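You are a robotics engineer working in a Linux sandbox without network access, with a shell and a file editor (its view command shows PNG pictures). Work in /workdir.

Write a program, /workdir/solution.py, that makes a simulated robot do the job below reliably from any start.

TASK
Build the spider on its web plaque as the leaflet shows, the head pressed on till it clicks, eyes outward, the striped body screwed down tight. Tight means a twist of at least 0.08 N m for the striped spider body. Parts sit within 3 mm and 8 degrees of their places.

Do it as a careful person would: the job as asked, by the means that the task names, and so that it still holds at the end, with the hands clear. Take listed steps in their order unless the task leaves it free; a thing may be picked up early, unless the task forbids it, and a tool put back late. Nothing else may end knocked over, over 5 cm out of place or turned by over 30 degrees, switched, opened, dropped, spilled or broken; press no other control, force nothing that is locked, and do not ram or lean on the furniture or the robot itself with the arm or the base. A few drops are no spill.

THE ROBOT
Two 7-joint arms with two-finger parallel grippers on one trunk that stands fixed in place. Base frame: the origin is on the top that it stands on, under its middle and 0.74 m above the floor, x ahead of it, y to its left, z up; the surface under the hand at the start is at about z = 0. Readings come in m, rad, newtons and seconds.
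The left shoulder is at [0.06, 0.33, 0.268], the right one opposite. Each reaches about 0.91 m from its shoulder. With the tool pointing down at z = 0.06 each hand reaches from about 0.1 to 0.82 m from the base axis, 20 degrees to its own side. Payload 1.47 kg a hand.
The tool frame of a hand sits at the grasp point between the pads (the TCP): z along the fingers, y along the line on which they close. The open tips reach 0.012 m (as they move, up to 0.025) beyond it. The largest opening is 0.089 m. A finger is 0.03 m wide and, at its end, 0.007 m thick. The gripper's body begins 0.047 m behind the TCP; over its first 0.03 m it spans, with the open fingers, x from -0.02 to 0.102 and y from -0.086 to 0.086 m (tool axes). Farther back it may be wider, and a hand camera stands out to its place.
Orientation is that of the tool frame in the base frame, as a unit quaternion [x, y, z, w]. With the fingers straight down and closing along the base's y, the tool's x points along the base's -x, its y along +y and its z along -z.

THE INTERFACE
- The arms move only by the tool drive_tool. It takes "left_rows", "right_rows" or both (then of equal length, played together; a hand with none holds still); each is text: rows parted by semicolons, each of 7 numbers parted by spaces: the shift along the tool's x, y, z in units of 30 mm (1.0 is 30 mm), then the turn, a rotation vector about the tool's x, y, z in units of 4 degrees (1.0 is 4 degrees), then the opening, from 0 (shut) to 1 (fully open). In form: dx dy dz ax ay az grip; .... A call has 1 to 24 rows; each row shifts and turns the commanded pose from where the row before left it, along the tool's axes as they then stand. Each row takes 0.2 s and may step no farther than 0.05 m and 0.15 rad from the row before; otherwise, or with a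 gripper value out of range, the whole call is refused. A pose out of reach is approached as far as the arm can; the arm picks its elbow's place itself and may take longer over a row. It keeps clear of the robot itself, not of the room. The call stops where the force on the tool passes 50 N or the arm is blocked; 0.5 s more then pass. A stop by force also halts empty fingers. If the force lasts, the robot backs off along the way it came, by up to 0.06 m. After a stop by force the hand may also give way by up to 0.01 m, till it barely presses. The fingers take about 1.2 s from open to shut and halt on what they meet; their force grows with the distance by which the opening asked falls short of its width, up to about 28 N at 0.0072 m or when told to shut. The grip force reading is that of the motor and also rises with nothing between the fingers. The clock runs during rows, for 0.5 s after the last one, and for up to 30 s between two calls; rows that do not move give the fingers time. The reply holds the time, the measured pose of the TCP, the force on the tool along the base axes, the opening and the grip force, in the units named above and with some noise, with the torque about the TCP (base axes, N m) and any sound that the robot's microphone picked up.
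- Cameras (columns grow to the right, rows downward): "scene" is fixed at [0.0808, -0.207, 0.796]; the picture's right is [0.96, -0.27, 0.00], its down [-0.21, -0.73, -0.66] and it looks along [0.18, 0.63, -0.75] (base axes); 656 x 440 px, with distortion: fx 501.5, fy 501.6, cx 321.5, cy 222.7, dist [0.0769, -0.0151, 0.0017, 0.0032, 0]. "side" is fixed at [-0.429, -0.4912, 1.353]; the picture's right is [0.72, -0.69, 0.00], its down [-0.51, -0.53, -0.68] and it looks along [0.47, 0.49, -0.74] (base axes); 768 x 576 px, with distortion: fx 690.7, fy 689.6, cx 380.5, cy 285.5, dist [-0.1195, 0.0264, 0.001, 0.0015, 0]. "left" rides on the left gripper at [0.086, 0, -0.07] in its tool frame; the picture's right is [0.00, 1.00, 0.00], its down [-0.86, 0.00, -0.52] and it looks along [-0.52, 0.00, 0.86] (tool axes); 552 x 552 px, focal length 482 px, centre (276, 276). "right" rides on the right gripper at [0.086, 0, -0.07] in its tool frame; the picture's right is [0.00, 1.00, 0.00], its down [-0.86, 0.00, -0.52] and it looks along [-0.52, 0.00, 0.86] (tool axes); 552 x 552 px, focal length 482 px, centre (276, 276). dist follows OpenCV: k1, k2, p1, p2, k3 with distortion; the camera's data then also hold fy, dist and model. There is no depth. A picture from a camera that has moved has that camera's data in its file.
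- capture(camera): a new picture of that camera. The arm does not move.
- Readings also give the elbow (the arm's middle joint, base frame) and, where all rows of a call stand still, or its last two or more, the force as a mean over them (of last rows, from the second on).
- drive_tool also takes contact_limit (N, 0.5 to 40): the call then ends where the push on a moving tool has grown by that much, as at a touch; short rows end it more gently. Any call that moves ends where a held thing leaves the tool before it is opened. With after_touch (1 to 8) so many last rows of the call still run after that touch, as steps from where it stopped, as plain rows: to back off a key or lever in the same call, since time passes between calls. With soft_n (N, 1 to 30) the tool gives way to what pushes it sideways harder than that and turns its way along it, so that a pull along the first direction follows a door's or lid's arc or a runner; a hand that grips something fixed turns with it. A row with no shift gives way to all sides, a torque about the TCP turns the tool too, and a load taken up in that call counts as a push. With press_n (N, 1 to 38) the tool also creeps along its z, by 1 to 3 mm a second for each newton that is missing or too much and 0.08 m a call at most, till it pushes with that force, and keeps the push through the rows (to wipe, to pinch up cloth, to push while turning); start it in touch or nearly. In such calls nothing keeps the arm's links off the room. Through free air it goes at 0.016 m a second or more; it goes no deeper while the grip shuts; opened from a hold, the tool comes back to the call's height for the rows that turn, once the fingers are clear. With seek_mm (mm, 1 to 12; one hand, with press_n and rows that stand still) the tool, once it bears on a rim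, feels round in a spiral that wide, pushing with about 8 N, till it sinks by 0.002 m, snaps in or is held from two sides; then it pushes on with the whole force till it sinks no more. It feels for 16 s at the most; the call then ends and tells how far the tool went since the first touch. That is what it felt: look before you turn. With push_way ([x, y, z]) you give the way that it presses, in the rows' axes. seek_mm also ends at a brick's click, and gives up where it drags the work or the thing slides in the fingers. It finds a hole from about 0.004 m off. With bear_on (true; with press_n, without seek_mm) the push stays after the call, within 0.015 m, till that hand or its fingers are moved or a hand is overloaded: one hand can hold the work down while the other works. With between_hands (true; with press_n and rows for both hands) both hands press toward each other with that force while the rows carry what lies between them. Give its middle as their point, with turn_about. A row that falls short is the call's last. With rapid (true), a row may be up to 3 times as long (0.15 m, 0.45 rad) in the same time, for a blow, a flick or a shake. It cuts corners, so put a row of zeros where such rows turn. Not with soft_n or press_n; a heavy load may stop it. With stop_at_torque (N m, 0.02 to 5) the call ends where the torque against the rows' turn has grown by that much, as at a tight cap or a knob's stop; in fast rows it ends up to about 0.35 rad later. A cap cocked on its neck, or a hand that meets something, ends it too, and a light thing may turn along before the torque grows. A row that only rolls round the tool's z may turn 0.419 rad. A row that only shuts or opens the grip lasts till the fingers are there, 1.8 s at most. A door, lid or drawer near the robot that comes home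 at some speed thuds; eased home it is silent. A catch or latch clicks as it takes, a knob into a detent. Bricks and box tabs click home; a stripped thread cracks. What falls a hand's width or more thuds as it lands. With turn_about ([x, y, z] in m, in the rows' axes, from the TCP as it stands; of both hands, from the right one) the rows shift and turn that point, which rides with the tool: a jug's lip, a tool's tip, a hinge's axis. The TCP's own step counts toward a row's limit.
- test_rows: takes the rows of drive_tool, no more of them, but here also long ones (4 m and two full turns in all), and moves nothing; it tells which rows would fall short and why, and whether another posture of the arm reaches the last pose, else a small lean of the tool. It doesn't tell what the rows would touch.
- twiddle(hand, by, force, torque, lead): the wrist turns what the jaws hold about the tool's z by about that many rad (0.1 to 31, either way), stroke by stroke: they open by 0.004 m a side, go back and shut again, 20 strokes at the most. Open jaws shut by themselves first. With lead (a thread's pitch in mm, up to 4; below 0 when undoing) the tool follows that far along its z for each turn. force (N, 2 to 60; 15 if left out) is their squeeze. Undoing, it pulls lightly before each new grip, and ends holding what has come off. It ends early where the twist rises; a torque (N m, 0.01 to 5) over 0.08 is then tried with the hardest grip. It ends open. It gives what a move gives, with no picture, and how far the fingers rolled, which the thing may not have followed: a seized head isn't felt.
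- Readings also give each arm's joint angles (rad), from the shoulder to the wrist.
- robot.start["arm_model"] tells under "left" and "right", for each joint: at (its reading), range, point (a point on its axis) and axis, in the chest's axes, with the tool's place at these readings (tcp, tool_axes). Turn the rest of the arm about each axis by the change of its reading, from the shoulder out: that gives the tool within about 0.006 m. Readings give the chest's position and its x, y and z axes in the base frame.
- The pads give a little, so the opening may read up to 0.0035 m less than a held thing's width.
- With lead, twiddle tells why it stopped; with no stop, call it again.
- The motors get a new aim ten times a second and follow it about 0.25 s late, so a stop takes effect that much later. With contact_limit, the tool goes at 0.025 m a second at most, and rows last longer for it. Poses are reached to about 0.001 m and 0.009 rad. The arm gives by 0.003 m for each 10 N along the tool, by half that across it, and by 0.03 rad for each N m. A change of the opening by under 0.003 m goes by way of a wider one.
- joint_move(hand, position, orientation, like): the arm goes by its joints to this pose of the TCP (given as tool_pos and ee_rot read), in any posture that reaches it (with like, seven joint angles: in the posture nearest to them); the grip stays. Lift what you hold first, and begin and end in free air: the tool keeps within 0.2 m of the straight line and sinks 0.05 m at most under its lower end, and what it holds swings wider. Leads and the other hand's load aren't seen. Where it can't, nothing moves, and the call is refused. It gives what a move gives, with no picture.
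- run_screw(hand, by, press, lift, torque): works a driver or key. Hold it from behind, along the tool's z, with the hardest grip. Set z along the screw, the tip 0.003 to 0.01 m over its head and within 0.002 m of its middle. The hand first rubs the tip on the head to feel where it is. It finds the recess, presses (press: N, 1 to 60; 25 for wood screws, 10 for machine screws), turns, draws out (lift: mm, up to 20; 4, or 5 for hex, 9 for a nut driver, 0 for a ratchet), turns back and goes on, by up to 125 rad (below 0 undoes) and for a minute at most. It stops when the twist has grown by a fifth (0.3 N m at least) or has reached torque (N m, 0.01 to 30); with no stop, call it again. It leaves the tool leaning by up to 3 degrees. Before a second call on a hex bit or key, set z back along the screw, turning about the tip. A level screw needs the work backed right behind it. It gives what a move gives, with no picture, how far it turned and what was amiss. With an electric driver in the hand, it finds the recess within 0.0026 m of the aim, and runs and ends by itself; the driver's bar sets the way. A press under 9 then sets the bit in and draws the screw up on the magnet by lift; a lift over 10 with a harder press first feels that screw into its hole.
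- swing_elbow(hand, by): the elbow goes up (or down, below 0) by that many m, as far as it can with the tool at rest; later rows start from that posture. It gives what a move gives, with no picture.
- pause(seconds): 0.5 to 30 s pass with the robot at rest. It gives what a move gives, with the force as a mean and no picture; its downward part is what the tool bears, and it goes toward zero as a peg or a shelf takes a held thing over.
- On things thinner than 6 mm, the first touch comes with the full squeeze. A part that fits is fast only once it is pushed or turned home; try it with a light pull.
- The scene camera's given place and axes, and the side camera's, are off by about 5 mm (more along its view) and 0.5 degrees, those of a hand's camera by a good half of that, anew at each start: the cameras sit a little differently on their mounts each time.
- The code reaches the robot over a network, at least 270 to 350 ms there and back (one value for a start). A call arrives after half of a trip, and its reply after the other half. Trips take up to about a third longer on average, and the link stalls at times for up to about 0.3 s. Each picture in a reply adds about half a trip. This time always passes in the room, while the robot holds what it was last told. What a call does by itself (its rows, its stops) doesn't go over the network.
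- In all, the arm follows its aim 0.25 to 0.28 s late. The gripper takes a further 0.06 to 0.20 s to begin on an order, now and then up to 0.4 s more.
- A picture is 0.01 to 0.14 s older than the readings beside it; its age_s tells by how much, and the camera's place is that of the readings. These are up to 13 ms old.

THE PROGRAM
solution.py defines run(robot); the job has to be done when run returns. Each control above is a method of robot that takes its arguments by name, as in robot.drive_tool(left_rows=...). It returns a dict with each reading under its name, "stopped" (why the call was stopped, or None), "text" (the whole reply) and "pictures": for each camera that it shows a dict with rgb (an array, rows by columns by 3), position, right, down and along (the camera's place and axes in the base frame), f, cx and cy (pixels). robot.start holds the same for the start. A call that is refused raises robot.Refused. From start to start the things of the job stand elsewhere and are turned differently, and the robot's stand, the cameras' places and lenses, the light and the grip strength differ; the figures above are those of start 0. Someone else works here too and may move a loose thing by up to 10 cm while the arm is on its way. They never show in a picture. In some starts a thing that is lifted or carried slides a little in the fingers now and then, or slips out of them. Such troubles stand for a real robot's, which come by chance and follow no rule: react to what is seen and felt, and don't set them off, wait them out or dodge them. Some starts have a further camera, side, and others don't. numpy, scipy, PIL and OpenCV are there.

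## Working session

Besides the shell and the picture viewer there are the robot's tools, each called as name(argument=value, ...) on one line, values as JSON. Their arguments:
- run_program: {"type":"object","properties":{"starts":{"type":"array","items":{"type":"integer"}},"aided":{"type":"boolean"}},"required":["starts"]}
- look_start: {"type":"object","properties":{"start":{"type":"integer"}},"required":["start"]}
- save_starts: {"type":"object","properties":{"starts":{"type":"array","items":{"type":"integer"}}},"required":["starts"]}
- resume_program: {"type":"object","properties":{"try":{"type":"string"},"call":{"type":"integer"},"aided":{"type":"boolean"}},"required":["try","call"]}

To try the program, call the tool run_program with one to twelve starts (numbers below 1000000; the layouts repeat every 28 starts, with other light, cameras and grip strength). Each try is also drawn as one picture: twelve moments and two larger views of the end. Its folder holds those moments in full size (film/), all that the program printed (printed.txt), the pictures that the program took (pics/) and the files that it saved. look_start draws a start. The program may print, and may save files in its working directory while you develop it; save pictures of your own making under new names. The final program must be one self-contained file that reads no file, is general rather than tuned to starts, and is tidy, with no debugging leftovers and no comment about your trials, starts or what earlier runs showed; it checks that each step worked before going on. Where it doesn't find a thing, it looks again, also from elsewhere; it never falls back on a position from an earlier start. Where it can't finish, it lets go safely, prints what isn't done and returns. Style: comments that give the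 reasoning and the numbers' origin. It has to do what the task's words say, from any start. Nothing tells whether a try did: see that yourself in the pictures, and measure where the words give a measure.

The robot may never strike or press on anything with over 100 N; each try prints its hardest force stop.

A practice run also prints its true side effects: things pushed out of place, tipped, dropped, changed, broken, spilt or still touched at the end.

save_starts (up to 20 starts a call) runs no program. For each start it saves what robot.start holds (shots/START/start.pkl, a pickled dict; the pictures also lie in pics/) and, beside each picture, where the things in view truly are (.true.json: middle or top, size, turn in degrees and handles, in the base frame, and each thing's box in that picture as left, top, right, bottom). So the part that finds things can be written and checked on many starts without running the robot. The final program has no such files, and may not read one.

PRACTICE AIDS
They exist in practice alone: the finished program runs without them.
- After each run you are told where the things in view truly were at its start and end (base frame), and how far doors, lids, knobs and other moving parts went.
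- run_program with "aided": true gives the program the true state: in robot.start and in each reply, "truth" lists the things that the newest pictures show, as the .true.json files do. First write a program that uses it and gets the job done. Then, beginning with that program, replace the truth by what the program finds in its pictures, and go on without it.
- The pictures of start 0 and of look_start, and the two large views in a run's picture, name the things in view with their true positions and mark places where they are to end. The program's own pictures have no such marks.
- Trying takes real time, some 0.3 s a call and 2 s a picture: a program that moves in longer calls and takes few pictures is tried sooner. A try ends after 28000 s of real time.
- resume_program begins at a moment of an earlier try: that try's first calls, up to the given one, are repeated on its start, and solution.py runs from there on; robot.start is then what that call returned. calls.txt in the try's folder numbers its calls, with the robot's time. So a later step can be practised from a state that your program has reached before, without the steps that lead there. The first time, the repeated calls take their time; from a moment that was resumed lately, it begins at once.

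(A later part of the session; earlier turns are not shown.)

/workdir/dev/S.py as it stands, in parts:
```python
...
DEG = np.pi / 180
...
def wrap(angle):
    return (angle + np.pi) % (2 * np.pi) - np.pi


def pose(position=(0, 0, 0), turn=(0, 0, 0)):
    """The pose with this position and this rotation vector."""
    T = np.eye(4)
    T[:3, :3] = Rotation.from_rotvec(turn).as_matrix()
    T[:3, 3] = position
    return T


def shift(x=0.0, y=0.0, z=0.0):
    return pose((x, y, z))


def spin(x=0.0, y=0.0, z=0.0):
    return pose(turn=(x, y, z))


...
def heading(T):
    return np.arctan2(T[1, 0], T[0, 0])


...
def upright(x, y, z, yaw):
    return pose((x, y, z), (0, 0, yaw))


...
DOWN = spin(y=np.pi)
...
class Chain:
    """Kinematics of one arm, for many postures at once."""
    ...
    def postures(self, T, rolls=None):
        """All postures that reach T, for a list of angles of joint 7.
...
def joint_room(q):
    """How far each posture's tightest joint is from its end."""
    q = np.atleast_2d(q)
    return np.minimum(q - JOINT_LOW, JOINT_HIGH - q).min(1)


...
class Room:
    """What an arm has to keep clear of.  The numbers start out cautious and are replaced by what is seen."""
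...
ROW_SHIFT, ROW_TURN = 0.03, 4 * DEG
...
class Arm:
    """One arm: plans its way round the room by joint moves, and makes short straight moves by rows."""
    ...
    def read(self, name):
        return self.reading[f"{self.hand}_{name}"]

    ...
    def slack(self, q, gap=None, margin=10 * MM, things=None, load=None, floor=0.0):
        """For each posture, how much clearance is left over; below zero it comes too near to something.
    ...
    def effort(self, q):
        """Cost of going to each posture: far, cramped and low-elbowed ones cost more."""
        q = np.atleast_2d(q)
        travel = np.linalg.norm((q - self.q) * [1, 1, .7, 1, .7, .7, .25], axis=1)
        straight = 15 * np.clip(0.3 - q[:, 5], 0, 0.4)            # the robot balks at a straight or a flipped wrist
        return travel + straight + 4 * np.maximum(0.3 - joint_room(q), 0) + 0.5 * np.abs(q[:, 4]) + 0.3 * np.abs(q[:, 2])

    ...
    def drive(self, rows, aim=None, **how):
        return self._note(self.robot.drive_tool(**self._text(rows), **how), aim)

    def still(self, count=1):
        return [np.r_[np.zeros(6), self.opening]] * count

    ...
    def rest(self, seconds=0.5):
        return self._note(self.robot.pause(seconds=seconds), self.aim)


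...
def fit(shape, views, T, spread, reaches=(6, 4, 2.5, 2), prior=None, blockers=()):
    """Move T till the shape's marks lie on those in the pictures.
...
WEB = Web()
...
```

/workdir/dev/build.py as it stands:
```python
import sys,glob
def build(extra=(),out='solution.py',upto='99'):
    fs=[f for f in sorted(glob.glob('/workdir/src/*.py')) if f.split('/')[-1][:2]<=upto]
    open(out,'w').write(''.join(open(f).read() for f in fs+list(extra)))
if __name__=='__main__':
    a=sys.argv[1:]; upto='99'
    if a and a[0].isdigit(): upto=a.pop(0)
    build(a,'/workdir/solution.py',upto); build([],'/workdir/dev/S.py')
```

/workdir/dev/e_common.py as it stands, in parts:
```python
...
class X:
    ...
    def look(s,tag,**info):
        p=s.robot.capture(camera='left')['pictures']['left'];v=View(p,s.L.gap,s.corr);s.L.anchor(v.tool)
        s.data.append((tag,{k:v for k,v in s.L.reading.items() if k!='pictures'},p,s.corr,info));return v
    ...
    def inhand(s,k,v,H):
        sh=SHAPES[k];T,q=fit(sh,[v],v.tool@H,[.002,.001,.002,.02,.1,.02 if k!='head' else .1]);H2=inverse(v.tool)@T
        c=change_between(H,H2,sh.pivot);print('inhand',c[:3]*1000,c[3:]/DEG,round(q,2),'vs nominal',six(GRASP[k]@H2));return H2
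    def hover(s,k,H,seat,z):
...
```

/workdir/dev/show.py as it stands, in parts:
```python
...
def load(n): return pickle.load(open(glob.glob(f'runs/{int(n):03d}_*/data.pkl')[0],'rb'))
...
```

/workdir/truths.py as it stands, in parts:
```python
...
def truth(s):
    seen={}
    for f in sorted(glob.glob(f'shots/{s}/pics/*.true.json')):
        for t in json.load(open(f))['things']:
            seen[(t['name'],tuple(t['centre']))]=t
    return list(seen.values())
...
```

run_program(starts=[0], aided=true)

```text
start 0: the program ran to its end; ended at 215 s after 123 calls; force stops 0; side effects: none; picture: runs/012_start0/film.png
truly, at the start (base frame, m): web plaque middle [0.353, 0.33, 0.02], turned -86.0 degrees; long spider leg middle [0.482, 0.324, 0.021], turned -105.0 degrees; long spider leg middle [0.386, 0.577, 0.021], turned 167.0 degrees; long spider leg middle [0.295, 0.582, 0.021], turned -111.0 degrees; short spider leg middle [0.356, 0.052, 0.019], turned 77.0 degrees; short spider leg middle [0.216, 0.235, 0.019], turned 92.0 degrees; short spider leg middle [0.174, 0.352, 0.019], turned -37.0 degrees; short spider leg middle [0.363, 0.158, 0.023], turned 113.0 degrees; spider head middle [0.458, 0.562, 0.014], turned -79.0 degrees; striped spider body middle [0.459, 0.098, 0.021], turned 93.0 degrees; long leg holder middle [0.29, 0.484, 0.007], turned 90.0 degrees; spider leaflet middle [0.621, 0.343, 0.133], turned -90.0 degrees; flat skeleton foot middle [0.41, -0.07, 0.006], turned -93.0 degrees; shin bone middle [0.33, -0.07, 0.006], turned -76.0 degrees; short leg holder middle [0.32, 0.165, 0.007], turned -90.0 degrees; upper arm bone middle [0.41, -0.125, 0.006], turned -97.0 degrees
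truly, at the end (base frame, m): web plaque middle [0.357, 0.329, 0.02], turned -87.0 degrees; long spider leg middle [0.482, 0.324, 0.021], turned -105.0 degrees; long spider leg middle [0.386, 0.577, 0.021], turned 167.0 degrees; long spider leg middle [0.131, 0.432, 0.021], turned 14.0 degrees; long spider leg middle [0.295, 0.582, 0.021], turned -111.0 degrees; short spider leg middle [0.356, 0.052, 0.019], turned 77.0 degrees; short spider leg middle [0.216, 0.235, 0.019], turned 92.0 degrees; short spider leg middle [0.174, 0.352, 0.019], turned -37.0 degrees; short spider leg middle [0.363, 0.158, 0.023], turned 113.0 degrees; spider head middle [0.458, 0.562, 0.014], turned -79.0 degrees; striped spider body middle [0.357, 0.329, 0.051], turned 74.0 degrees; short leg holder middle [0.32, 0.165, 0.007], turned -90.0 degrees; long leg holder middle [0.29, 0.484, 0.007], turned 90.0 degrees; spider leaflet middle [0.621, 0.343, 0.133], turned -90.0 degrees; coffin plaque middle [0.34, -0.26, 0.01], turned -90.0 degrees; flat skeleton hand middle [0.33, -0.125, 0.006], turned -96.0 degrees
0.49 103.24]
plaque [-0.81  0.05  0.05  0.01  0.02 -0.07] 0.91 tool [  0.17  -0.62  -7.22   0.11  -0.5  103.32] body [-0.38 -0.74 -6.66] 0.04 q [-0.07 -0.23  0.07  2.86  0.06  0.52  1.82] [0.0423, 0.3245, 0.5654]
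   turn t 191.8 pos [356.3  329.4   59.32] F [-6.5 -1.1 18.9] T [-0.17  0.32  0.01] gap 53.3 27.1 None []
[ -0.19  -0.85  -7.01  -0.28  -0.22 101.69]
   turn t 193.4 pos [356.4  329.4   59.32] F [-7.3 -1.3 21.3] T [-0.12  0.36  0.05] gap 53.3 27.2 None []
[-0.33 -0.85 -7.01 -0.27 -0.22 99.88]
   turn t 195.1 pos [356.6  329.5   59.22] F [-7.5 -1.  20.8] T [-0.03  0.28  0.02] gap 53.3 27.3 None []
[-0.59 -0.74 -7.12 -0.01 -0.48 98.25]
   turn t 196.8 pos [356.6  329.6   59.12] F [-4.1 -1.5 19.1] T [-0.05  0.24  0.02] gap 53.3 27.2 None []
[-0.83 -0.85 -7.22  0.26 -0.22 96.46]
plaque [-0.91  0.07 -0.1  -0.   -0.01 -0.04] 0.91 tool [-0.05 -0.65 -7.46  0.27 -0.22 96.51] body [-0.49 -0.55 -7.38] 0.04 q [-0.05 -0.23  0.06  2.86  0.04  0.51  1.71] [0.0457, 0.3242, 0.5638]
   turn t 199.4 pos [356.94 329.34  58.78] F [-5.9 -1.2 20.2] T [-0.01  0.27  0.05] gap 53.3 26.6 None []
[-0.29 -0.64 -7.46  0.27 -0.21 94.64]
   turn t 201.0 pos [357.14 329.44  58.58] F [-5.1 -3.3 20.3] T [-0.02  0.29  0.04] gap 53.3 27.2 None []
[-0.52 -0.72 -7.66  0.27 -0.21 93.17]
   turn t 202.7 pos [357.24 329.44  58.58] F [-5.5 -2.1 19.6] T [0.02 0.29 0.01] gap 53.3 26.9 None []
[-0.61 -0.76 -7.66  0.15 -0.2  91.23]
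   turn t 204.4 pos [357.34 329.44  58.48] F [-4.6  1.4 19.6] T [-0.04  0.27  0.03] gap 53.3 26.7 None []
[-0.75 -0.86 -7.75  0.03 -0.07 89.53]
plaque [-0.74 -0.19  0.05  0.01 -0.01 -0.03] 0.92 tool [-0.06 -0.78 -7.53  0.03 -0.05 89.56] body [-0.4   0.02 -8.07] 0.04 q [-0.04 -0.23  0.04  2.85  0.03  0.51  1.6 ] [0.0427, 0.3283, 0.5655]
   turn t 207.0 pos [357.59 329.56  58.75] F [-5.4  0.7 19.2] T [0.   0.31 0.04] gap 53.3 27.3 None []
[-0.29 -0.77 -7.53  0.03 -0.05 87.86]
   turn t 208.7 pos [357.69 329.46  58.75] F [-4.7  1.5 18. ] T [-0.01  0.29  0.02] gap 53.3 26.9 None []
[-0.47 -0.6  -7.53  0.16 -0.05 86.15]
plaque [-0.25 -0.18 -0.02  0.02 -0.   -0.04] 0.92 tool [-0.16 -0.73 -7.55  0.15 -0.04 86.2 ] body [-0.46  0.04 -7.98] 0.04 q [-0.03 -0.23  0.04  2.85  0.03  0.51  1.54] [0.0418, 0.33, 0.5654]
   open t 211.8 pos [356.91 329.87  58.71] F [0.6 0.2 1. ] T [-0.03 -0.01  0.03] gap 64.1 0.1 None []
   up t 214.2 pos [355.49 329.69 100.38] F [ 0.  -0.1 -0.1] T [-0.02  0.02  0.  ] gap 64.1 0.1 None []
done [ 0.57 -0.34  0.95  0.17 -0.04 -0.97] 0.8755490483162518
```

```bash
cd /workdir && sed -n 14,64p runs/012_start0/printed.txt | cut -c1-300 | sed -e 's/vs nominal/vn/' -e 's/  */ /g'
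```

```text
settled [-0.67 0.3 12.44 0.14 -0.15 -0.01]
 press t 54.2 pos [352.95 330.37 70.98] F [-2.2 0.2 2.7] T [-0.04 0.12 0. ] gap 53.8 27.7 None []
plaque [-0.13 0.19 -0.01 -0.01 0.02 -0.01] 0.94 tool [ 0.12 -0.32 5.48 0.1 -0.11 109.73] body [ 0.15 -0.38 5.5 ] 0.92 q [-0.02 -0.29 0.02 2.86 0.02 0.57 1.97] [0.0254, 0.3315, 0.5639]
 turn t 57.8 pos [352.24 329.78 71.01] F [-3.7 0.5 3.8] T [0.08 0.23 0.05] gap 53.8 27.6 None []
pred [ 0.15 -0.3 -0.17 2.86 -0.08 0.57 0.94]
plaque [-0.43 0.37 0.3 -0.02 -0. -0. ] 0.95 tool [-0.36 -0.31 5.19 0.02 0.09 46.47] body [-0.37 -0.3 5.23] 0.91 q [ 0.14 -0.3 -0.15 2.86 -0.08 0.58 0.94] [0.0266, 0.3405, 0.562]
 turn t 61.6 pos [353.25 330.13 71.21] F [-0.1 -0.1 -0.6] T [ 0.04 -0.01 -0.01] gap 53.8 26.9 None []
pred [ 0.31 -0.31 -0.34 2.86 -0.19 0.58 -0.09]
plaque [-0.6 0.52 0.09 -0.01 -0.04 -0.3 ] 0.96 tool [ -0.64 0.15 4.94 0.1 0.53 -16.17] body [-0.46 0.14 4.98] 0.92 q [ 0.3 -0.31 -0.33 2.86 -0.18 0.58 -0.09] [0.0242, 0.358, 0.5606]
 back t 67.4 pos [354.28 330.21 71.04] F [-0.2 -0.6 0.9] T [0. 0.03 0. ] gap 63.6 0.0 None []
plaque [-0.02 -0.24 -0.13 0.01 0.02 0.04] 0.94 tool [ 0.3 -1.08 4.73 0.13 -0.38 109.94] body [ 0.13 -0.34 4.95] 0.92 q [-0.07 -0.29 0.07 2.86 0.06 0.57 1.94] [0.0238, 0.3229, 0.5625]
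 shut t 70.5 pos [353.9 329.84 71.03] F [-0.6 0.5 -0.1] T [ 0.01 0. -0.03] gap 52.8 27.1 None []
 turn t 73.5 pos [353.9 329.84 70.83] F [-0.2 0.1 4.3] T [0.11 0.25 0.02] gap 52.8 27.0 None []
pred [ 0.1 -0.29 -0.11 2.86 -0.05 0.57 0.91]
plaque [-0.14 0.35 -0.07 -0.02 0. -0.02] 0.96 tool [-0.73 -0.96 4.5 -0.08 -0.25 47.01] body [-0.32 -0.34 4.73] 0.91 q [ 0.09 -0.28 -0.09 2.85 -0.04 0.58 0.92] [0.0251, 0.3387, 0.5687]
 turn t 77.2 pos [354.12 329.82 70.33] F [-2.3 -0.6 3.1] T [ 0.25 -0.07 0.01] gap 52.8 27.4 None []
pred [ 0.25 -0.29 -0.28 2.85 -0.14 0.58 -0.12]
plaque [ 0.12 0.16 0.06 0. -0.04 -0.02] 0.94 tool [ -1.34 0.31 4.21 0.09 0.31 -16.17] body [-0.47 0.11 4.46] 0.93 q [ 0.24 -0.29 -0.27 2.86 -0.14 0.57 -0.11] [0.0276, 0.352, 0.5624]
 back t 83.0 pos [354.6 329.5 68.88] F [-0.5 -0.3 0.5] T [-0.05 0.02 -0.03] gap 64.1 0.0 None []
plaque [-0.21 -0.46 -0.08 0.01 0.02 0.04] 0.93 tool [ 0.37 -1.27 2.92 0.15 0.03 109.93] body [ 0.09 -0.35 4.43] 0.9 q [-0.06 -0.28 0.07 2.86 0.04 0.56 1.95] [0.0299, 0.3222, 0.5661]
 shut t 86.2 pos [353.85 330.11 69.22] F [-0.5 0.6 0.1] T [0. 0.02 0. ] gap 53.3 27.1 None []
 turn t 89.1 pos [354.05 330.31 69.02] F [ 0.4 -0.8 2. ] T [0.1 0.27 0.01] gap 53.3 27.7 None []
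pred [ 0.11 -0.28 -0.11 2.86 -0.05 0.56 0.92]
plaque [-0.32 0.15 -0.07 -0.02 0.01 -0.01] 0.95 tool [-0.8 -1.2 2.78 0.05 0.11 47.26] body [-0.28 -0.35 4.09] 0.86 q [ 0.09 -0.28 -0.1 2.86 -0.04 0.56 0.92] [0.0302, 0.3371, 0.5642]
 turn t 92.9 pos [354.67 330.1 68.51] F [-0.2 -0.6 3.8] T [-0.05 0.06 0.02] gap 53.3 27.4 None []
pred [ 0.26 -0.29 -0.29 2.86 -0.14 0.57 -0.11]
plaque [ 0.19 0.12 0.06 -0. -0.03 -0.07] 0.94 tool [ -1.5 0.18 2.53 0.21 0.32 -16.01] body [-0.46 0.14 3.97] 0.92 q [ 0.25 -0.29 -0.27 2.86 -0.14 0.56 -0.12] [0.0304, 0.3496, 0.5647]
 back t 98.6 pos [354.39 330. 66.81] F [0.4 0.3 0.7] T [0.02 0.01 0. ] gap 64.3 0.1 None []
plaque [-0.34 -0.42 0.04 0.02 0.03 0.03] 0.93 tool [ 0.44 -0.97 0.66 0.28 0.03 110.15] body [-0.03 -0.15 0.72] 0.18 q [-0.06 -0.28 0.07 2.86 0.04 0.55 1.95] [0.0298, 0.3219, 0.5649]
 shut t 101.6 pos [354.5 329.72 66.89] F [ 1. -0.9 0.5] T [ 0.03 0. -0.01] gap 53.7 27.5 None []
 turn t 104.5 pos [354.4 329.72 66.69] F [-0.7 0.9 3.2] T [ 0.04 -0.01 0.01] gap 53.7 27.5 None []
pred [ 0.1 -0.28 -0.11 2.86 -0.05 0.55 0.92]
plaque [-0.01 0.27 -0.03 -0.01 0.02 0. ] 0.95 tool [-0.91 -0.68 0.58 0.27 0.09 46.89] body [-0.56 -0.39 1.17] 0.16 q [ 0.09 -0.27 -0.1 2.86 -0.04 0.55 0.91] [0.034, 0.3382, 0.5644]
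 turn t 108.4 pos [354.58 329.96 66.38] F [-2. 0.5 3.4] T [0.01 0.02 0.01] gap 53.7 27.8 None []
pred [ 0.26 -0.28 -0.28 2.86 -0.14 0.56 -0.12]
plaque [ 0.14 0.19 0.19 0.01 -0.03 -0.03] 0.95 tool [ -1.16 0.52 0.33 0.43 0.29 -16.12] body [-0.93 0.3 1.05] 0.15 q [ 0.24 -0.28 -0.27 2.86 -0.13 0.56 -0.13] [0.0343, 0.3485, 0.5641]
 back t 114.2 pos [354.48 329.68 65.42] F [-0.2 0.8 0. ] T [-0.03 0. 0. ] gap 64.4 0.0 None []
plaque [-0.01 -0.44 -0.35 0.02 0.02 0.03] 0.92 tool [ 0.91 -0.92 -0.8 -0.01 0.03 110.31] body [ 0.5 -0.56 -1.06] 0.09 q [-0.06 -0.27 0.07 2.86 0.04 0.55 1.96] [0.033, 0.323, 0.5648]
 shut t 117.3 pos [354.23 329.75 65.55] F [ 0.4 0.1 -0.4] T [ 0.02 0.02 -0.05] gap 53.7 27.6 None []
 turn t 120.3 pos [354.13 329.85 65.25] F [-1.1 0. 3.4] T [0.06 0.05 0. ] gap 53.7 27.5 None []
pred [ 0.1 -0.27 -0.11 2.86 -0.05 0.55 0.92]
plaque [-0.15 0.51 0.01 -0.02 0.01 0.05] 0.95 tool [-0.79 -0.75 -0.75 0.15 0.09 46.99] body [-0. -0.01 -0.88] 0.11 q [ 0.09 -0.27 -0.1 2.86 -0.04 0.55 0.91] [0.033, 0.3373, 0.5652]
 turn t 124.1 pos [354.43 329.8 65.01] F [-0.9 -0.9 4.3] T [-0.04 0.04 0.02] gap 53.7 27.9 None []
pred [ 0.25 -0.27 -0.28 2.86 -0.14 0.55 -0.12]
plaque [ 0.01 -0.03 0.15 -0.01 -0.03 -0.03] 0.92 tool [ -1.12 0.38 -1. 0.33 0.3 -15.72] body [-0.59 -0.07 -0.68] 0.13 q [ 0.24 -0.27 -0.27 2.86 -0.13 0.55 -0.12] [0.0306, 0.3518, 0.5645]
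 back t 129.9 pos [355.09 329.2 63.8 ] F [ 0. -0.4 -0.6] T [-0.01 -0.01 0.02] gap 64.2 0.1 None []
plaque [ 0.19 -0.04 0.01 0.03 0.02 0.02] 0.9 tool [ 0.57 -0.87 -2.28 -0.14 -0.23 110.11] body [ 0.13 -0.45 -2.56] 0.09 q [-0.05 -0.26 0.07 2.86 0.04 0.54 1.96] [0.0355, 0.3227, 0.5679]
 shut t 132.9 pos [354.49 329.36 64.04] F [ 0.3 -0.3 0.1] T [-0.01 -0.01 0.01] gap 54.3 27.3 None []
 turn t 135.8 pos [354.29 329.46 63.74] F [-2.6 -0.6 4.2] T [0.1 0.23 0.01] gap 54.3 26.7 None []
pred [ 0.11 -0.26 -0.11 2.86 -0.05 0.54 0.92]
plaque [-0.35 0. 0.05 -0.02 0.01 0.03] 0.95 tool [-0.64 -0.75 -2.25 0.03 -0.13 46.98] body [-0.58 -0.4 -2.48] 0.08 q [ 0.1 -0.26 -0.1 2.86 -0.04 0.55 0.92] [0.0364, 0.3375, 0.5642]
```

```bash
cd /workdir
tail -8 runs/012_start0/calls.txt; cat > dev/e1.py <<'E'
def run(robot):
    x=X(robot,.645,.52);L=x.L;L.opening=0.;x.corr=pose((.0029,.0005,.0088),np.array([.14,-.14,.4])*DEG)
    P=upright(.357,.329,0,-177*DEG);h0=heading(L.tool)
    for i in range(40):
        L.drive([np.r_[0,0,0,0,0,.025/ROW_TURN,0]]*(2 if abs(L.read('ft_torque')[2])<.07 else 1)+L.still(3),press_n=20);t=[L.read('ft_torque')[2]]+[L.rest()['left_ft_torque'][2]]
        P,q=fit(WEB,[x.look('a')],P,[.003,.003,.001,.003,.003,.1]) if i%2 or t[0]>.07 else (P,0)
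        print(round(wrap(h0-heading(L.tool))/DEG,1),t,L.force,round(heading(P)/DEG,1),round(q,2),[l for l in L.reading['text'].split('\n') if 'heard' in l])
        if i>12 and wrap(heading(P)+177*DEG)<-.25: break
E
python3 dev/build.py dev/e_common.py dev/e1.py
```

```text
116 204.7 s capture
117 207.0 s drive_tool
118 208.7 s drive_tool
119 209.1 s capture
120 211.8 s drive_tool
121 212.2 s capture
122 214.2 s drive_tool
123 214.6 s capture
```

resume_program(try="012_start0", call=118)

```text
start 0: the program ran to its end; ended at 350 s after 114 calls; force stops 0; side effects: spider belly is still touched; picture: runs/013_start0/film.png
truly, at the start (base frame, m): web plaque middle [0.353, 0.33, 0.02], turned -86.0 degrees; long spider leg middle [0.482, 0.324, 0.021], turned -105.0 degrees; long spider leg middle [0.386, 0.577, 0.021], turned 167.0 degrees; long spider leg middle [0.295, 0.582, 0.021], turned -111.0 degrees; short spider leg middle [0.356, 0.052, 0.019], turned 77.0 degrees; short spider leg middle [0.216, 0.235, 0.019], turned 92.0 degrees; short spider leg middle [0.174, 0.352, 0.019], turned -37.0 degrees; short spider leg middle [0.363, 0.158, 0.023], turned 113.0 degrees; spider head middle [0.458, 0.562, 0.014], turned -79.0 degrees; striped spider body middle [0.459, 0.098, 0.021], turned 93.0 degrees; long leg holder middle [0.29, 0.484, 0.007], turned 90.0 degrees; spider leaflet middle [0.621, 0.343, 0.133], turned -90.0 degrees; flat skeleton foot middle [0.41, -0.07, 0.006], turned -93.0 degrees; shin bone middle [0.33, -0.07, 0.006], turned -76.0 degrees; short leg holder middle [0.32, 0.165, 0.007], turned -90.0 degrees; upper arm bone middle [0.41, -0.125, 0.006], turned -97.0 degrees
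truly, at the end (base frame, m): web plaque middle [0.361, 0.329, 0.02], turned -90.0 degrees; long spider leg middle [0.482, 0.324, 0.021], turned -105.0 degrees; long spider leg middle [0.386, 0.577, 0.021], turned 167.0 degrees; long spider leg middle [0.131, 0.432, 0.021], turned 14.0 degrees; long spider leg middle [0.295, 0.582, 0.021], turned -111.0 degrees; short spider leg middle [0.356, 0.052, 0.019], turned 77.0 degrees; short spider leg middle [0.216, 0.235, 0.019], turned 92.0 degrees; short spider leg middle [0.174, 0.352, 0.019], turned -37.0 degrees; short spider leg middle [0.363, 0.158, 0.023], turned 113.0 degrees; spider head middle [0.458, 0.562, 0.014], turned -79.0 degrees; striped spider body middle [0.361, 0.329, 0.051], turned 22.0 degrees; short leg holder middle [0.32, 0.165, 0.007], turned -90.0 degrees; long leg holder middle [0.29, 0.484, 0.007], turned 90.0 degrees; spider leaflet middle [0.621, 0.343, 0.133], turned -90.0 degrees; coffin plaque middle [0.34, -0.26, 0.01], turned -90.0 degrees; flat skeleton hand middle [0.33, -0.125, 0.006], turned -96.0 degrees
3.0 [0.04, 0.0] [-2.8  0.8 18.7] -177.0 0 []
5.9 [0.0, 0.02] [-3.5  0.7 20.7] -177.5 0.68 []
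8.6 [0.03, -0.04] [-4.   0.1 18.1] -177.5 0 []
11.4 [-0.01, -0.05] [-4.9  1.1 20.6] -177.5 0.63 []
14.3 [0.03, 0.0] [-4.5  1.2 18.6] -177.5 0 []
17.3 [0.02, 0.0] [-1.4  0.4 19.5] -177.5 0.68 []
20.1 [0.03, 0.03] [-2.7 -0.3 19. ] -177.5 0 []
22.8 [0.02, 0.02] [-2.5 -0.6 19.3] -177.6 0.69 []
25.8 [0.08, 0.03] [-3.4  0.5 20.7] -177.6 0.69 []
28.6 [0.06, 0.03] [-2.2  0.5 20.1] -177.6 0.7 []
31.2 [0.05, 0.1] [-3.1  0.5 20.6] -177.6 0 []
32.8 [0.08, 0.04] [-2.2 -0.2 20.2] -177.7 0.71 []
35.8 [0.03, 0.04] [-0.9 -1.  19.3] -177.7 0 []
38.7 [0.09, 0.06] [-2.6 -0.7 21.9] -177.7 0.69 []
41.4 [0.12, 0.07] [-0.3 -1.4 19.3] -177.8 0.71 []
42.8 [0.11, 0.1] [-1.1 -1.2 19.4] -177.8 0.69 []
44.1 [0.13, 0.1] [-2.7 -1.  22. ] -177.9 0.69 []
45.8 [0.11, 0.14] [-1.3 -0.9 19. ] -177.9 0.67 []
47.0 [0.14, 0.12] [-1.9 -0.2 18.8] -178.0 0.7 []
48.5 [0.15, 0.14] [-2.  -0.6 22.8] -178.0 0.68 []
49.7 [0.1, 0.06] [-1.2  2.9 18.4] -178.1 0.69 []
52.2 [0.45, 0.4] [-2.  -0.3 21.2] -178.2 0.71 []
53.4 [0.56, 0.48] [-0.6 -1.4 18.8] -178.4 0.71 []
54.7 [0.63, 0.53] [-1.2  1.8 18.9] -178.6 0.71 []
56.0 [0.7, 0.6] [ 2.1  0.4 17. ] -178.8 0.69 []
57.3 [0.76, 0.65] [ 0.5  0.  19.5] -179.1 0.7 []
58.7 [0.59, 0.71] [ 0.8  0.5 16.7] -179.3 0.69 []
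60.3 [0.56, 0.55] [-0.4  1.3 20.4] -179.5 0.68 []
62.0 [0.5, 0.44] [-0.2  1.3 20.3] -179.7 0.69 []
63.4 [0.55, 0.48] [ 0.4 -0.9 18.8] -179.9 0.67 []
65.1 [0.47, 0.43] [ 0.3  0.  19.5] 179.9 0.68 []
66.4 [0.44, 0.39] [-0.8 -1.7 19.4] 179.7 0.67 []
67.9 [0.43, 0.43] [ 1.3  0.1 19.9] 179.6 0.63 []
69.6 [0.39, 0.33] [ 0.5 -2.6 20.1] 179.4 0.65 []
70.8 [0.4, 0.33] [ 0.   0.4 19.2] 179.3 0.66 []
72.3 [0.36, 0.32] [ 0.3  0.3 18.6] 179.2 0.65 []
74.1 [0.19, 0.14] [ 0.2  1.3 20.1] 179.1 0.63 []
75.5 [0.13, 0.1] [ 1.4 -1.1 18.1] 179.0 0.62 []
76.7 [0.31, 0.28] [ 0.5  2.3 19.7] 179.0 0.63 []
78.0 [0.44, 0.46] [ 0.3  1.2 21. ] 178.8 0.64 []
```

```bash
cd /workdir
cat > dev/lay.py <<'E'
import sys;sys.path[:0]=['.','dev']
from S import *;from truths import truth;import pickle
np.set_printoptions(precision=3,suppress=True,linewidth=170)
NAMES={'short spider leg':'short','long spider leg':'long','spider head':'head','striped spider body':'body','web plaque':'plaque'}
def true_pose(t):
    k=NAMES[t['name']];x,y,_=t['centre'];T=upright(x,y,t['foot_top_z'][0],t['yaw']*DEG)
    return T@{'short':shift(-.0225),'long':shift(-.029)}.get(k,spin(z=-np.pi/2))
def start(s): return pickle.load(open(f'shots/{s%28 if s>27 and not __import__("os").path.exists(f"shots/{s}") else s}/start.pkl','rb'))
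def parts(s): return [(NAMES[t['name']],true_pose(t),t) for t in truth(s) if t['name'] in NAMES]
if __name__=='__main__':
  for s in range(28):
    P=parts(s);pl=[p for p in P if p[0]=='plaque'][0];o=[p for p in P if p[0]!='plaque'];c=np.array([p[2]['centre'][:2] for p in o]);d=np.linalg.norm(c[:,None]-c,axis=2)+9*np.eye(len(c))
    lf=[t for t in truth(s) if t['name']=='spider leaflet'][0];col=np.linalg.norm(c-[.06,.33],axis=1)
    print(s,len(o),'plq',pl[2]['centre'][:2],round(heading(pl[1])/DEG),'r',np.linalg.norm(np.array(pl[2]['centre'][:2])-[.06,.33]).round(2),'leaf',lf['centre'][:2],lf['yaw'],'sep',d.min().round(3),'toplq',np.linalg.norm(c-pl[2]['centre'][:2],axis=1).min().round(3),'col',[(o[i][0][0],float(col[i].round(2))) for i in np.argsort(col) if col[i]<.2],'xy',c.min(0),c.max(0),[(p[0],p[2]['foot_top_z'][0],p[2]['tilt']) for p in o if p[2]['foot_top_z'][0]>0 or p[2]['tilt']])
E
python3 dev/lay.py | sed -e "s/'//g" -e 's/  */ /g'
```

```text
0 9 plq [0.353, 0.33] -176 r 0.29 leaf [0.621, 0.343] -90.0 sep 0.074 toplq 0.129 col [(s, 0.12), (s, 0.18)] xy [0.174 0.052] [0.482 0.582] [(short, 0.004, 0)]Traceback (most recent call last):
  File "/workdir/dev/lay.py", line 13, in <module>
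    lf=[t for t in truth(s) if t['name']=='spider leaflet'][0];col=np.linalg.norm(c-[.06,.33],axis=1)
       ~~~~~~~~~~~~~~~~~~~~~~~~~~~~~~~~~~~~~~~~~~~~~~~~~~~~^^^
IndexError: list index out of range
```

```bash
cd /workdir && sed -i "s/lf=\[t for t in truth(s) if t\['name'\]=='spider leaflet'\]\[0\]/lf=leaflet(s)/; s/^if __name__/def leaflet(s): return max([t for t in truth(s) if 'leaflet' in t['name']] or [dict(centre=[.6,.3,0],yaw=-90,name='?')],key=lambda t:t['centre'][1])\nif __name__/; s/lf\['yaw'\],/lf['yaw'],lf['name'][:-7],/" dev/lay.py; python3 dev/lay.py | sed -e "s/'//g" -e 's/  */ /g'
```

```text
0 9 plq [0.353, 0.33] -176 r 0.29 leaf [0.621, 0.343] -90.0 spider sep 0.074 toplq 0.129 col [(s, 0.12), (s, 0.18)] xy [0.174 0.052] [0.482 0.582] [(short, 0.004, 0)]
1 10 plq [0.396, 0.267] 178 r 0.34 leaf [0.6, 0.3] -90 sep 0.066 toplq 0.165 col [(h, 0.11), (l, 0.15), (l, 0.18), (s, 0.2), (s, 0.2)] xy [ 0.131 -0.033] [0.413 0.525] [(long, 0.0, 4)]
2 10 plq [0.323, 0.295] -177 r 0.27 leaf [0.604, 0.376] -94.0 spider sep 0.095 toplq 0.149 col [(h, 0.13), (s, 0.13), (l, 0.19)] xy [0.123 0.007] [0.457 0.59 ] [(long, 0.0, 4)]
3 9 plq [0.368, 0.304] -91 r 0.31 leaf [0.613, 0.323] -89.0 spider sep 0.084 toplq 0.122 col [(s, 0.1), (s, 0.1), (s, 0.14), (l, 0.19)] xy [0.089 0.094] [0.462 0.565] []
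4 10 plq [0.332, 0.215] 179 r 0.3 leaf [0.62, 0.292] -88.0 spider sep 0.07 toplq 0.143 col [(l, 0.13), (l, 0.15)] xy [ 0.147 -0.053] [0.475 0.487] [(long, 0.0, 4), (short, 0.0, 5)]
5 10 plq [0.213, 0.188] -87 r 0.21 leaf [0.625, 0.251] -90.0 spider sep 0.082 toplq 0.154 col [(l, 0.18)] xy [ 0.173 -0.11 ] [0.469 0.469] [(long, 0.0, 4)]
6 9 plq [0.34, 0.279] -92 r 0.28 leaf [0.61, 0.338] -88.0 spider sep 0.056 toplq 0.126 col [(s, 0.13), (s, 0.18)] xy [0.116 0.046] [0.523 0.517] []
7 9 plq [0.323, 0.299] -167 r 0.26 leaf [0.6, 0.3] -90 sep 0.078 toplq 0.133 col [(s, 0.13)] xy [0.12 0.024] [0.528 0.562] [(long, 0.0, 4)]
8 10 plq [0.32, 0.502] 177 r 0.31 leaf [0.609, -0.11] -90.0 skeleton sep 0.059 toplq 0.157 col [(s, 0.17), (s, 0.18)] xy [0.058 0.198] [0.464 0.786] []
9 10 plq [0.326, 0.288] -179 r 0.27 leaf [0.6, 0.3] -90 sep 0.071 toplq 0.158 col [(l, 0.12), (s, 0.12), (l, 0.18), (s, 0.18)] xy [0.151 0.028] [0.491 0.576] [(long, 0.004, 0), (short, 0.004, 0)]
10 10 plq [0.324, 0.188] -180 r 0.3 leaf [0.624, 0.225] -89.0 spider sep 0.081 toplq 0.142 col [(l, 0.11), (s, 0.13)] xy [ 0.136 -0.054] [0.478 0.465] [(long, 0.0, 4), (short, 0.0, 5)]
11 9 plq [0.393, 0.32] -174 r 0.33 leaf [0.615, 0.412] -89.0 spider sep 0.061 toplq 0.146 col [(b, 0.11), (s, 0.12), (l, 0.15), (s, 0.16), (s, 0.18)] xy [0.067 0.138] [0.485 0.596] []
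12 10 plq [0.269, 0.368] -74 r 0.21 leaf [0.559, -0.26] -90.0 skeleton sep 0.073 toplq 0.174 col [(l, 0.1), (b, 0.11)] xy [0.081 0.084] [0.429 0.624] [(long, 0.0, 4), (long, 0.0, 4)]
13 10 plq [0.327, 0.397] 174 r 0.28 leaf [0.609, -0.21] -90.0 skeleton sep 0.079 toplq 0.156 col [(s, 0.11), (s, 0.18)] xy [0.131 0.177] [0.471 0.697] [(long, 0.0, 4), (short, 0.004, 0)]
14 10 plq [0.302, 0.222] -4 r 0.27 leaf [0.623, 0.258] -90.0 spider sep 0.069 toplq 0.153 col [(s, 0.13), (l, 0.19), (s, 0.19)] xy [ 0.121 -0.066] [0.49 0.484] []
15 10 plq [0.274, 0.263] 176 r 0.22 leaf [0.565, 0.319] -91.0 spider sep 0.064 toplq 0.147 col [(l, 0.09), (s, 0.11), (l, 0.17)] xy [ 0.07 -0.032] [0.496 0.492] [(long, 0.0, 4)]
16 10 plq [0.342, 0.225] -180 r 0.3 leaf [0.617, 0.226] -90.0 spider sep 0.055 toplq 0.144 col [(l, 0.13), (l, 0.17), (s, 0.19)] xy [ 0.124 -0.104] [0.47 0.465] [(long, 0.0, 4), (short, 0.0, 5)]
17 10 plq [0.227, 0.502] -180 r 0.24 leaf [0.509, -0.11] -90.0 skeleton sep 0.069 toplq 0.146 col [(s, 0.19)] xy [0.032 0.192] [0.374 0.757] [(long, 0.0, 4)]
18 10 plq [0.33, 0.21] -180 r 0.3 leaf [0.597, 0.165] -89.0 spider sep 0.065 toplq 0.135 col [(s, 0.13), (l, 0.15)] xy [ 0.086 -0.065] [0.478 0.436] [(long, 0.0, 4)]
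19 10 plq [0.28, 0.46] -180 r 0.26 leaf [0.559, -0.16] -90.0 skeleton sep 0.085 toplq 0.125 col [(s, 0.12), (h, 0.16)] xy [0.089 0.232] [0.436 0.739] [(long, 0.0, 4), (short, 0.004, 0)]
20 10 plq [0.33, 0.21] -180 r 0.3 leaf [0.609, 0.24] -90.0 spider sep 0.094 toplq 0.145 col [(l, 0.12), (l, 0.13)] xy [ 0.139 -0.039] [0.474 0.482] []
21 10 plq [0.33, 0.21] -180 r 0.3 leaf [0.617, 0.202] -89.0 spider sep 0.072 toplq 0.156 col [(s, 0.13), (l, 0.13), (s, 0.19)] xy [ 0.11 -0.064] [0.47 0.47] [(long, 0.0, 4)]
22 10 plq [0.324, 0.201] -179 r 0.29 leaf [0.6, 0.3] -90 sep 0.084 toplq 0.124 col [(l, 0.12), (l, 0.16)] xy [ 0.162 -0.019] [0.501 0.45 ] [(short, 0.0, 5)]
23 10 plq [0.328, 0.475] 87 r 0.3 leaf [0.609, -0.16] -90.0 skeleton sep 0.083 toplq 0.139 col [(s, 0.12), (l, 0.17)] xy [0.128 0.214] [0.474 0.703] [(long, 0.0, 4)]
24 10 plq [0.315, 0.313] 160 r 0.26 leaf [0.606, 0.322] -88.0 spider sep 0.054 toplq 0.184 col [(s, 0.11), (s, 0.12), (l, 0.19)] xy [0.116 0.014] [0.436 0.592] [(long, 0.0, 4), (long, 0.0, 4)]
25 9 plq [0.319, 0.41] 177 r 0.27 leaf [0.609, -0.21] -90.0 skeleton sep 0.087 toplq 0.149 col [(l, 0.12), (s, 0.17)] xy [0.154 0.119] [0.452 0.667] [(long, 0.0, 4), (short, 0.0, 5)]
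26 10 plq [0.283, 0.154] -179 r 0.28 leaf [0.556, 0.162] -88.0 spider sep 0.061 toplq 0.152 col [(s, 0.14), (h, 0.16)] xy [ 0.039 -0.115] [0.424 0.315] [(short, 0.004, 0)]
27 10 plq [0.33, 0.41] -180 r 0.28 leaf [0.609, -0.21] -90.0 skeleton sep 0.079 toplq 0.131 col [(s, 0.12), (s, 0.18)] xy [0.098 0.15 ] [0.465 0.678] [(long, 0.004, 0), (long, 0.0, 4)]
```

```bash
cd /workdir && cat > dev/feas.py <<'E'
from lay import *
import time
class Rb:
    def __init__(s,st): s.start=dict(st)
def arms(s):
    st=start(s);rb=Rb(st);room=Room();L,R=Arm(rb,'left',room),Arm(rb,'right',room);L.other,R.other=R,L
    R.reading=dict(st);R.reading['right_joint angles']=[0,-.3,0,2.3,0,1.1,0];return L,R,room
if __name__=='__main__':
    L,R,room=arms(0);room.wall=.62
    for z in (.06,.11):
      print('z',z)
      for r in (.1,.12,.14,.16,.18,.2,.22,.24,.26):
        row=[]
        for yaw in range(0,360,30):
            q=L.chain.postures(shift(.06+r,.33,z)@spin(z=yaw*DEG)@DOWN);ok=(L.slack(q,gap=.03,margin=.003)>=0)&(joint_room(q)>.1) if len(q) else np.zeros(0,bool)
            a=q[ok&(q[:,5]>.2)] if len(q) else q;b=q[ok&(q[:,5]<-.2)] if len(q) else q
            row.append(f'{len(a):3d}/{len(b):3d}')
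        print(r,' '.join(row))
    for r in (.14,.18,.21):
        q=L.chain.postures(shift(.06+r,.33,.06)@DOWN);q=q[(L.slack(q,gap=.03,margin=.003)>=0)&(joint_room(q)>.1)];print(r,q[np.argsort(L.effort(q))[:40:8]].round(2))
E
python3 dev/feas.py
```

```text
z 0.06
0.1   0/  0   0/  0   0/  0   0/  0   0/  0   0/  0   0/  0   0/  0   0/  0   0/  0   0/  0   0/  0
0.12   0/  0   0/  0   0/ 56   0/  0   0/ 49   0/ 44   0/  0   0/ 45   0/ 49   0/  0   0/ 56   0/  0
0.14   0/  0   0/  0   0/ 69   0/ 70   0/ 61   0/ 55   0/ 70   0/ 54   0/ 60   0/ 64   0/ 69   0/  0
0.16   0/  0   0/ 77   0/ 78   0/ 79   0/ 69   0/ 59   0/ 77   0/ 59   0/ 69   0/ 71   0/ 79   0/ 78
0.18   0/111   0/111   0/111   0/111   0/ 95   0/ 95   0/115   0/ 95   0/ 95   0/104   0/111   0/111
0.2   0/114   0/116   0/116   0/116   0/ 98   0/ 96   0/116   0/ 94   0/ 94   0/106   0/116   0/116
0.22  12/114   6/116  12/114  11/114  11/ 96  11/ 92   8/112  10/ 92  10/ 92  11/104  12/112   8/114
0.24  50/112  44/112  63/112  63/110  63/ 92  62/ 88  61/108  63/ 90  63/ 90  63/106  63/112  47/112
0.26  53/110  47/110  66/108  67/108  67/ 92  70/ 88  69/110  69/ 88  67/ 88  67/104  67/108  51/108
z 0.11
0.1   0/  0   0/  0   0/  0   0/  0   0/  0   0/  0   0/  0   0/  0   0/  0   0/  0   0/  0   0/  0
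0.12   0/  0   0/  0   0/ 54   0/  0   0/ 51   0/ 41   0/  0   0/ 41   0/ 44   0/  0   0/ 55   0/  0
0.14   0/  0   0/  0   0/ 65   0/ 64   0/ 63   0/ 49   0/ 68   0/ 50   0/ 57   0/ 57   0/ 65   0/  0
0.16   0/  0   0/ 73   0/ 73   0/ 71   0/ 68   0/ 53   0/ 74   0/ 53   0/ 62   0/ 64   0/ 73   0/ 73
0.18   0/ 90   1/100   1/ 86   1/ 83   1/ 78   1/ 78   0/ 83   0/ 78   0/ 71   0/ 78   0/ 86   0/100
0.2  16/102   4/102  18/102  18/104  18/ 96  16/ 84  14/104  16/ 84  16/ 84  16/ 96  16/102  14/102
0.22  46/100  38/102  58/102  56/102  56/ 94  57/ 82  57/102  57/ 82  56/ 82  56/ 96  56/102  46/102
0.24  46/102  39/102  59/102  59/102  59/ 90  59/ 80  59/100  59/ 80  59/ 80  59/ 96  59/102  47/102
0.26  50/100  44/100  64/100  62/100  62/ 90  62/ 78  61/ 98  64/ 78  64/ 80  64/ 98  64/100  52/100
0.14 []
0.18 [[-1.55 -0.63  1.19  2.85 -2.25 -0.78 -1.16]
 [-1.42 -0.45  1.13  2.81 -2.44 -0.66 -0.92]
 [-1.27 -0.32  1.05  2.78 -2.63 -0.59 -0.68]
 [-1.58  0.67  1.94  2.86  2.21 -0.81  1.2 ]
 [-1.72  0.45  2.01  2.81  2.44 -0.66  0.92]]
0.21 [[ 2.26  1.2  -1.92  3.04  1.18  1.24  2.36]
 [-1.67 -0.62  1.34  2.75 -2.23 -0.79 -1.12]
 [-1.62 -0.45  1.34  2.71 -2.4  -0.68 -0.92]
 [-1.49  0.55  1.8   2.73  2.3  -0.74  1.04]
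 [-1.56 -0.31  1.35  2.68 -2.6  -0.6  -0.68]]
```

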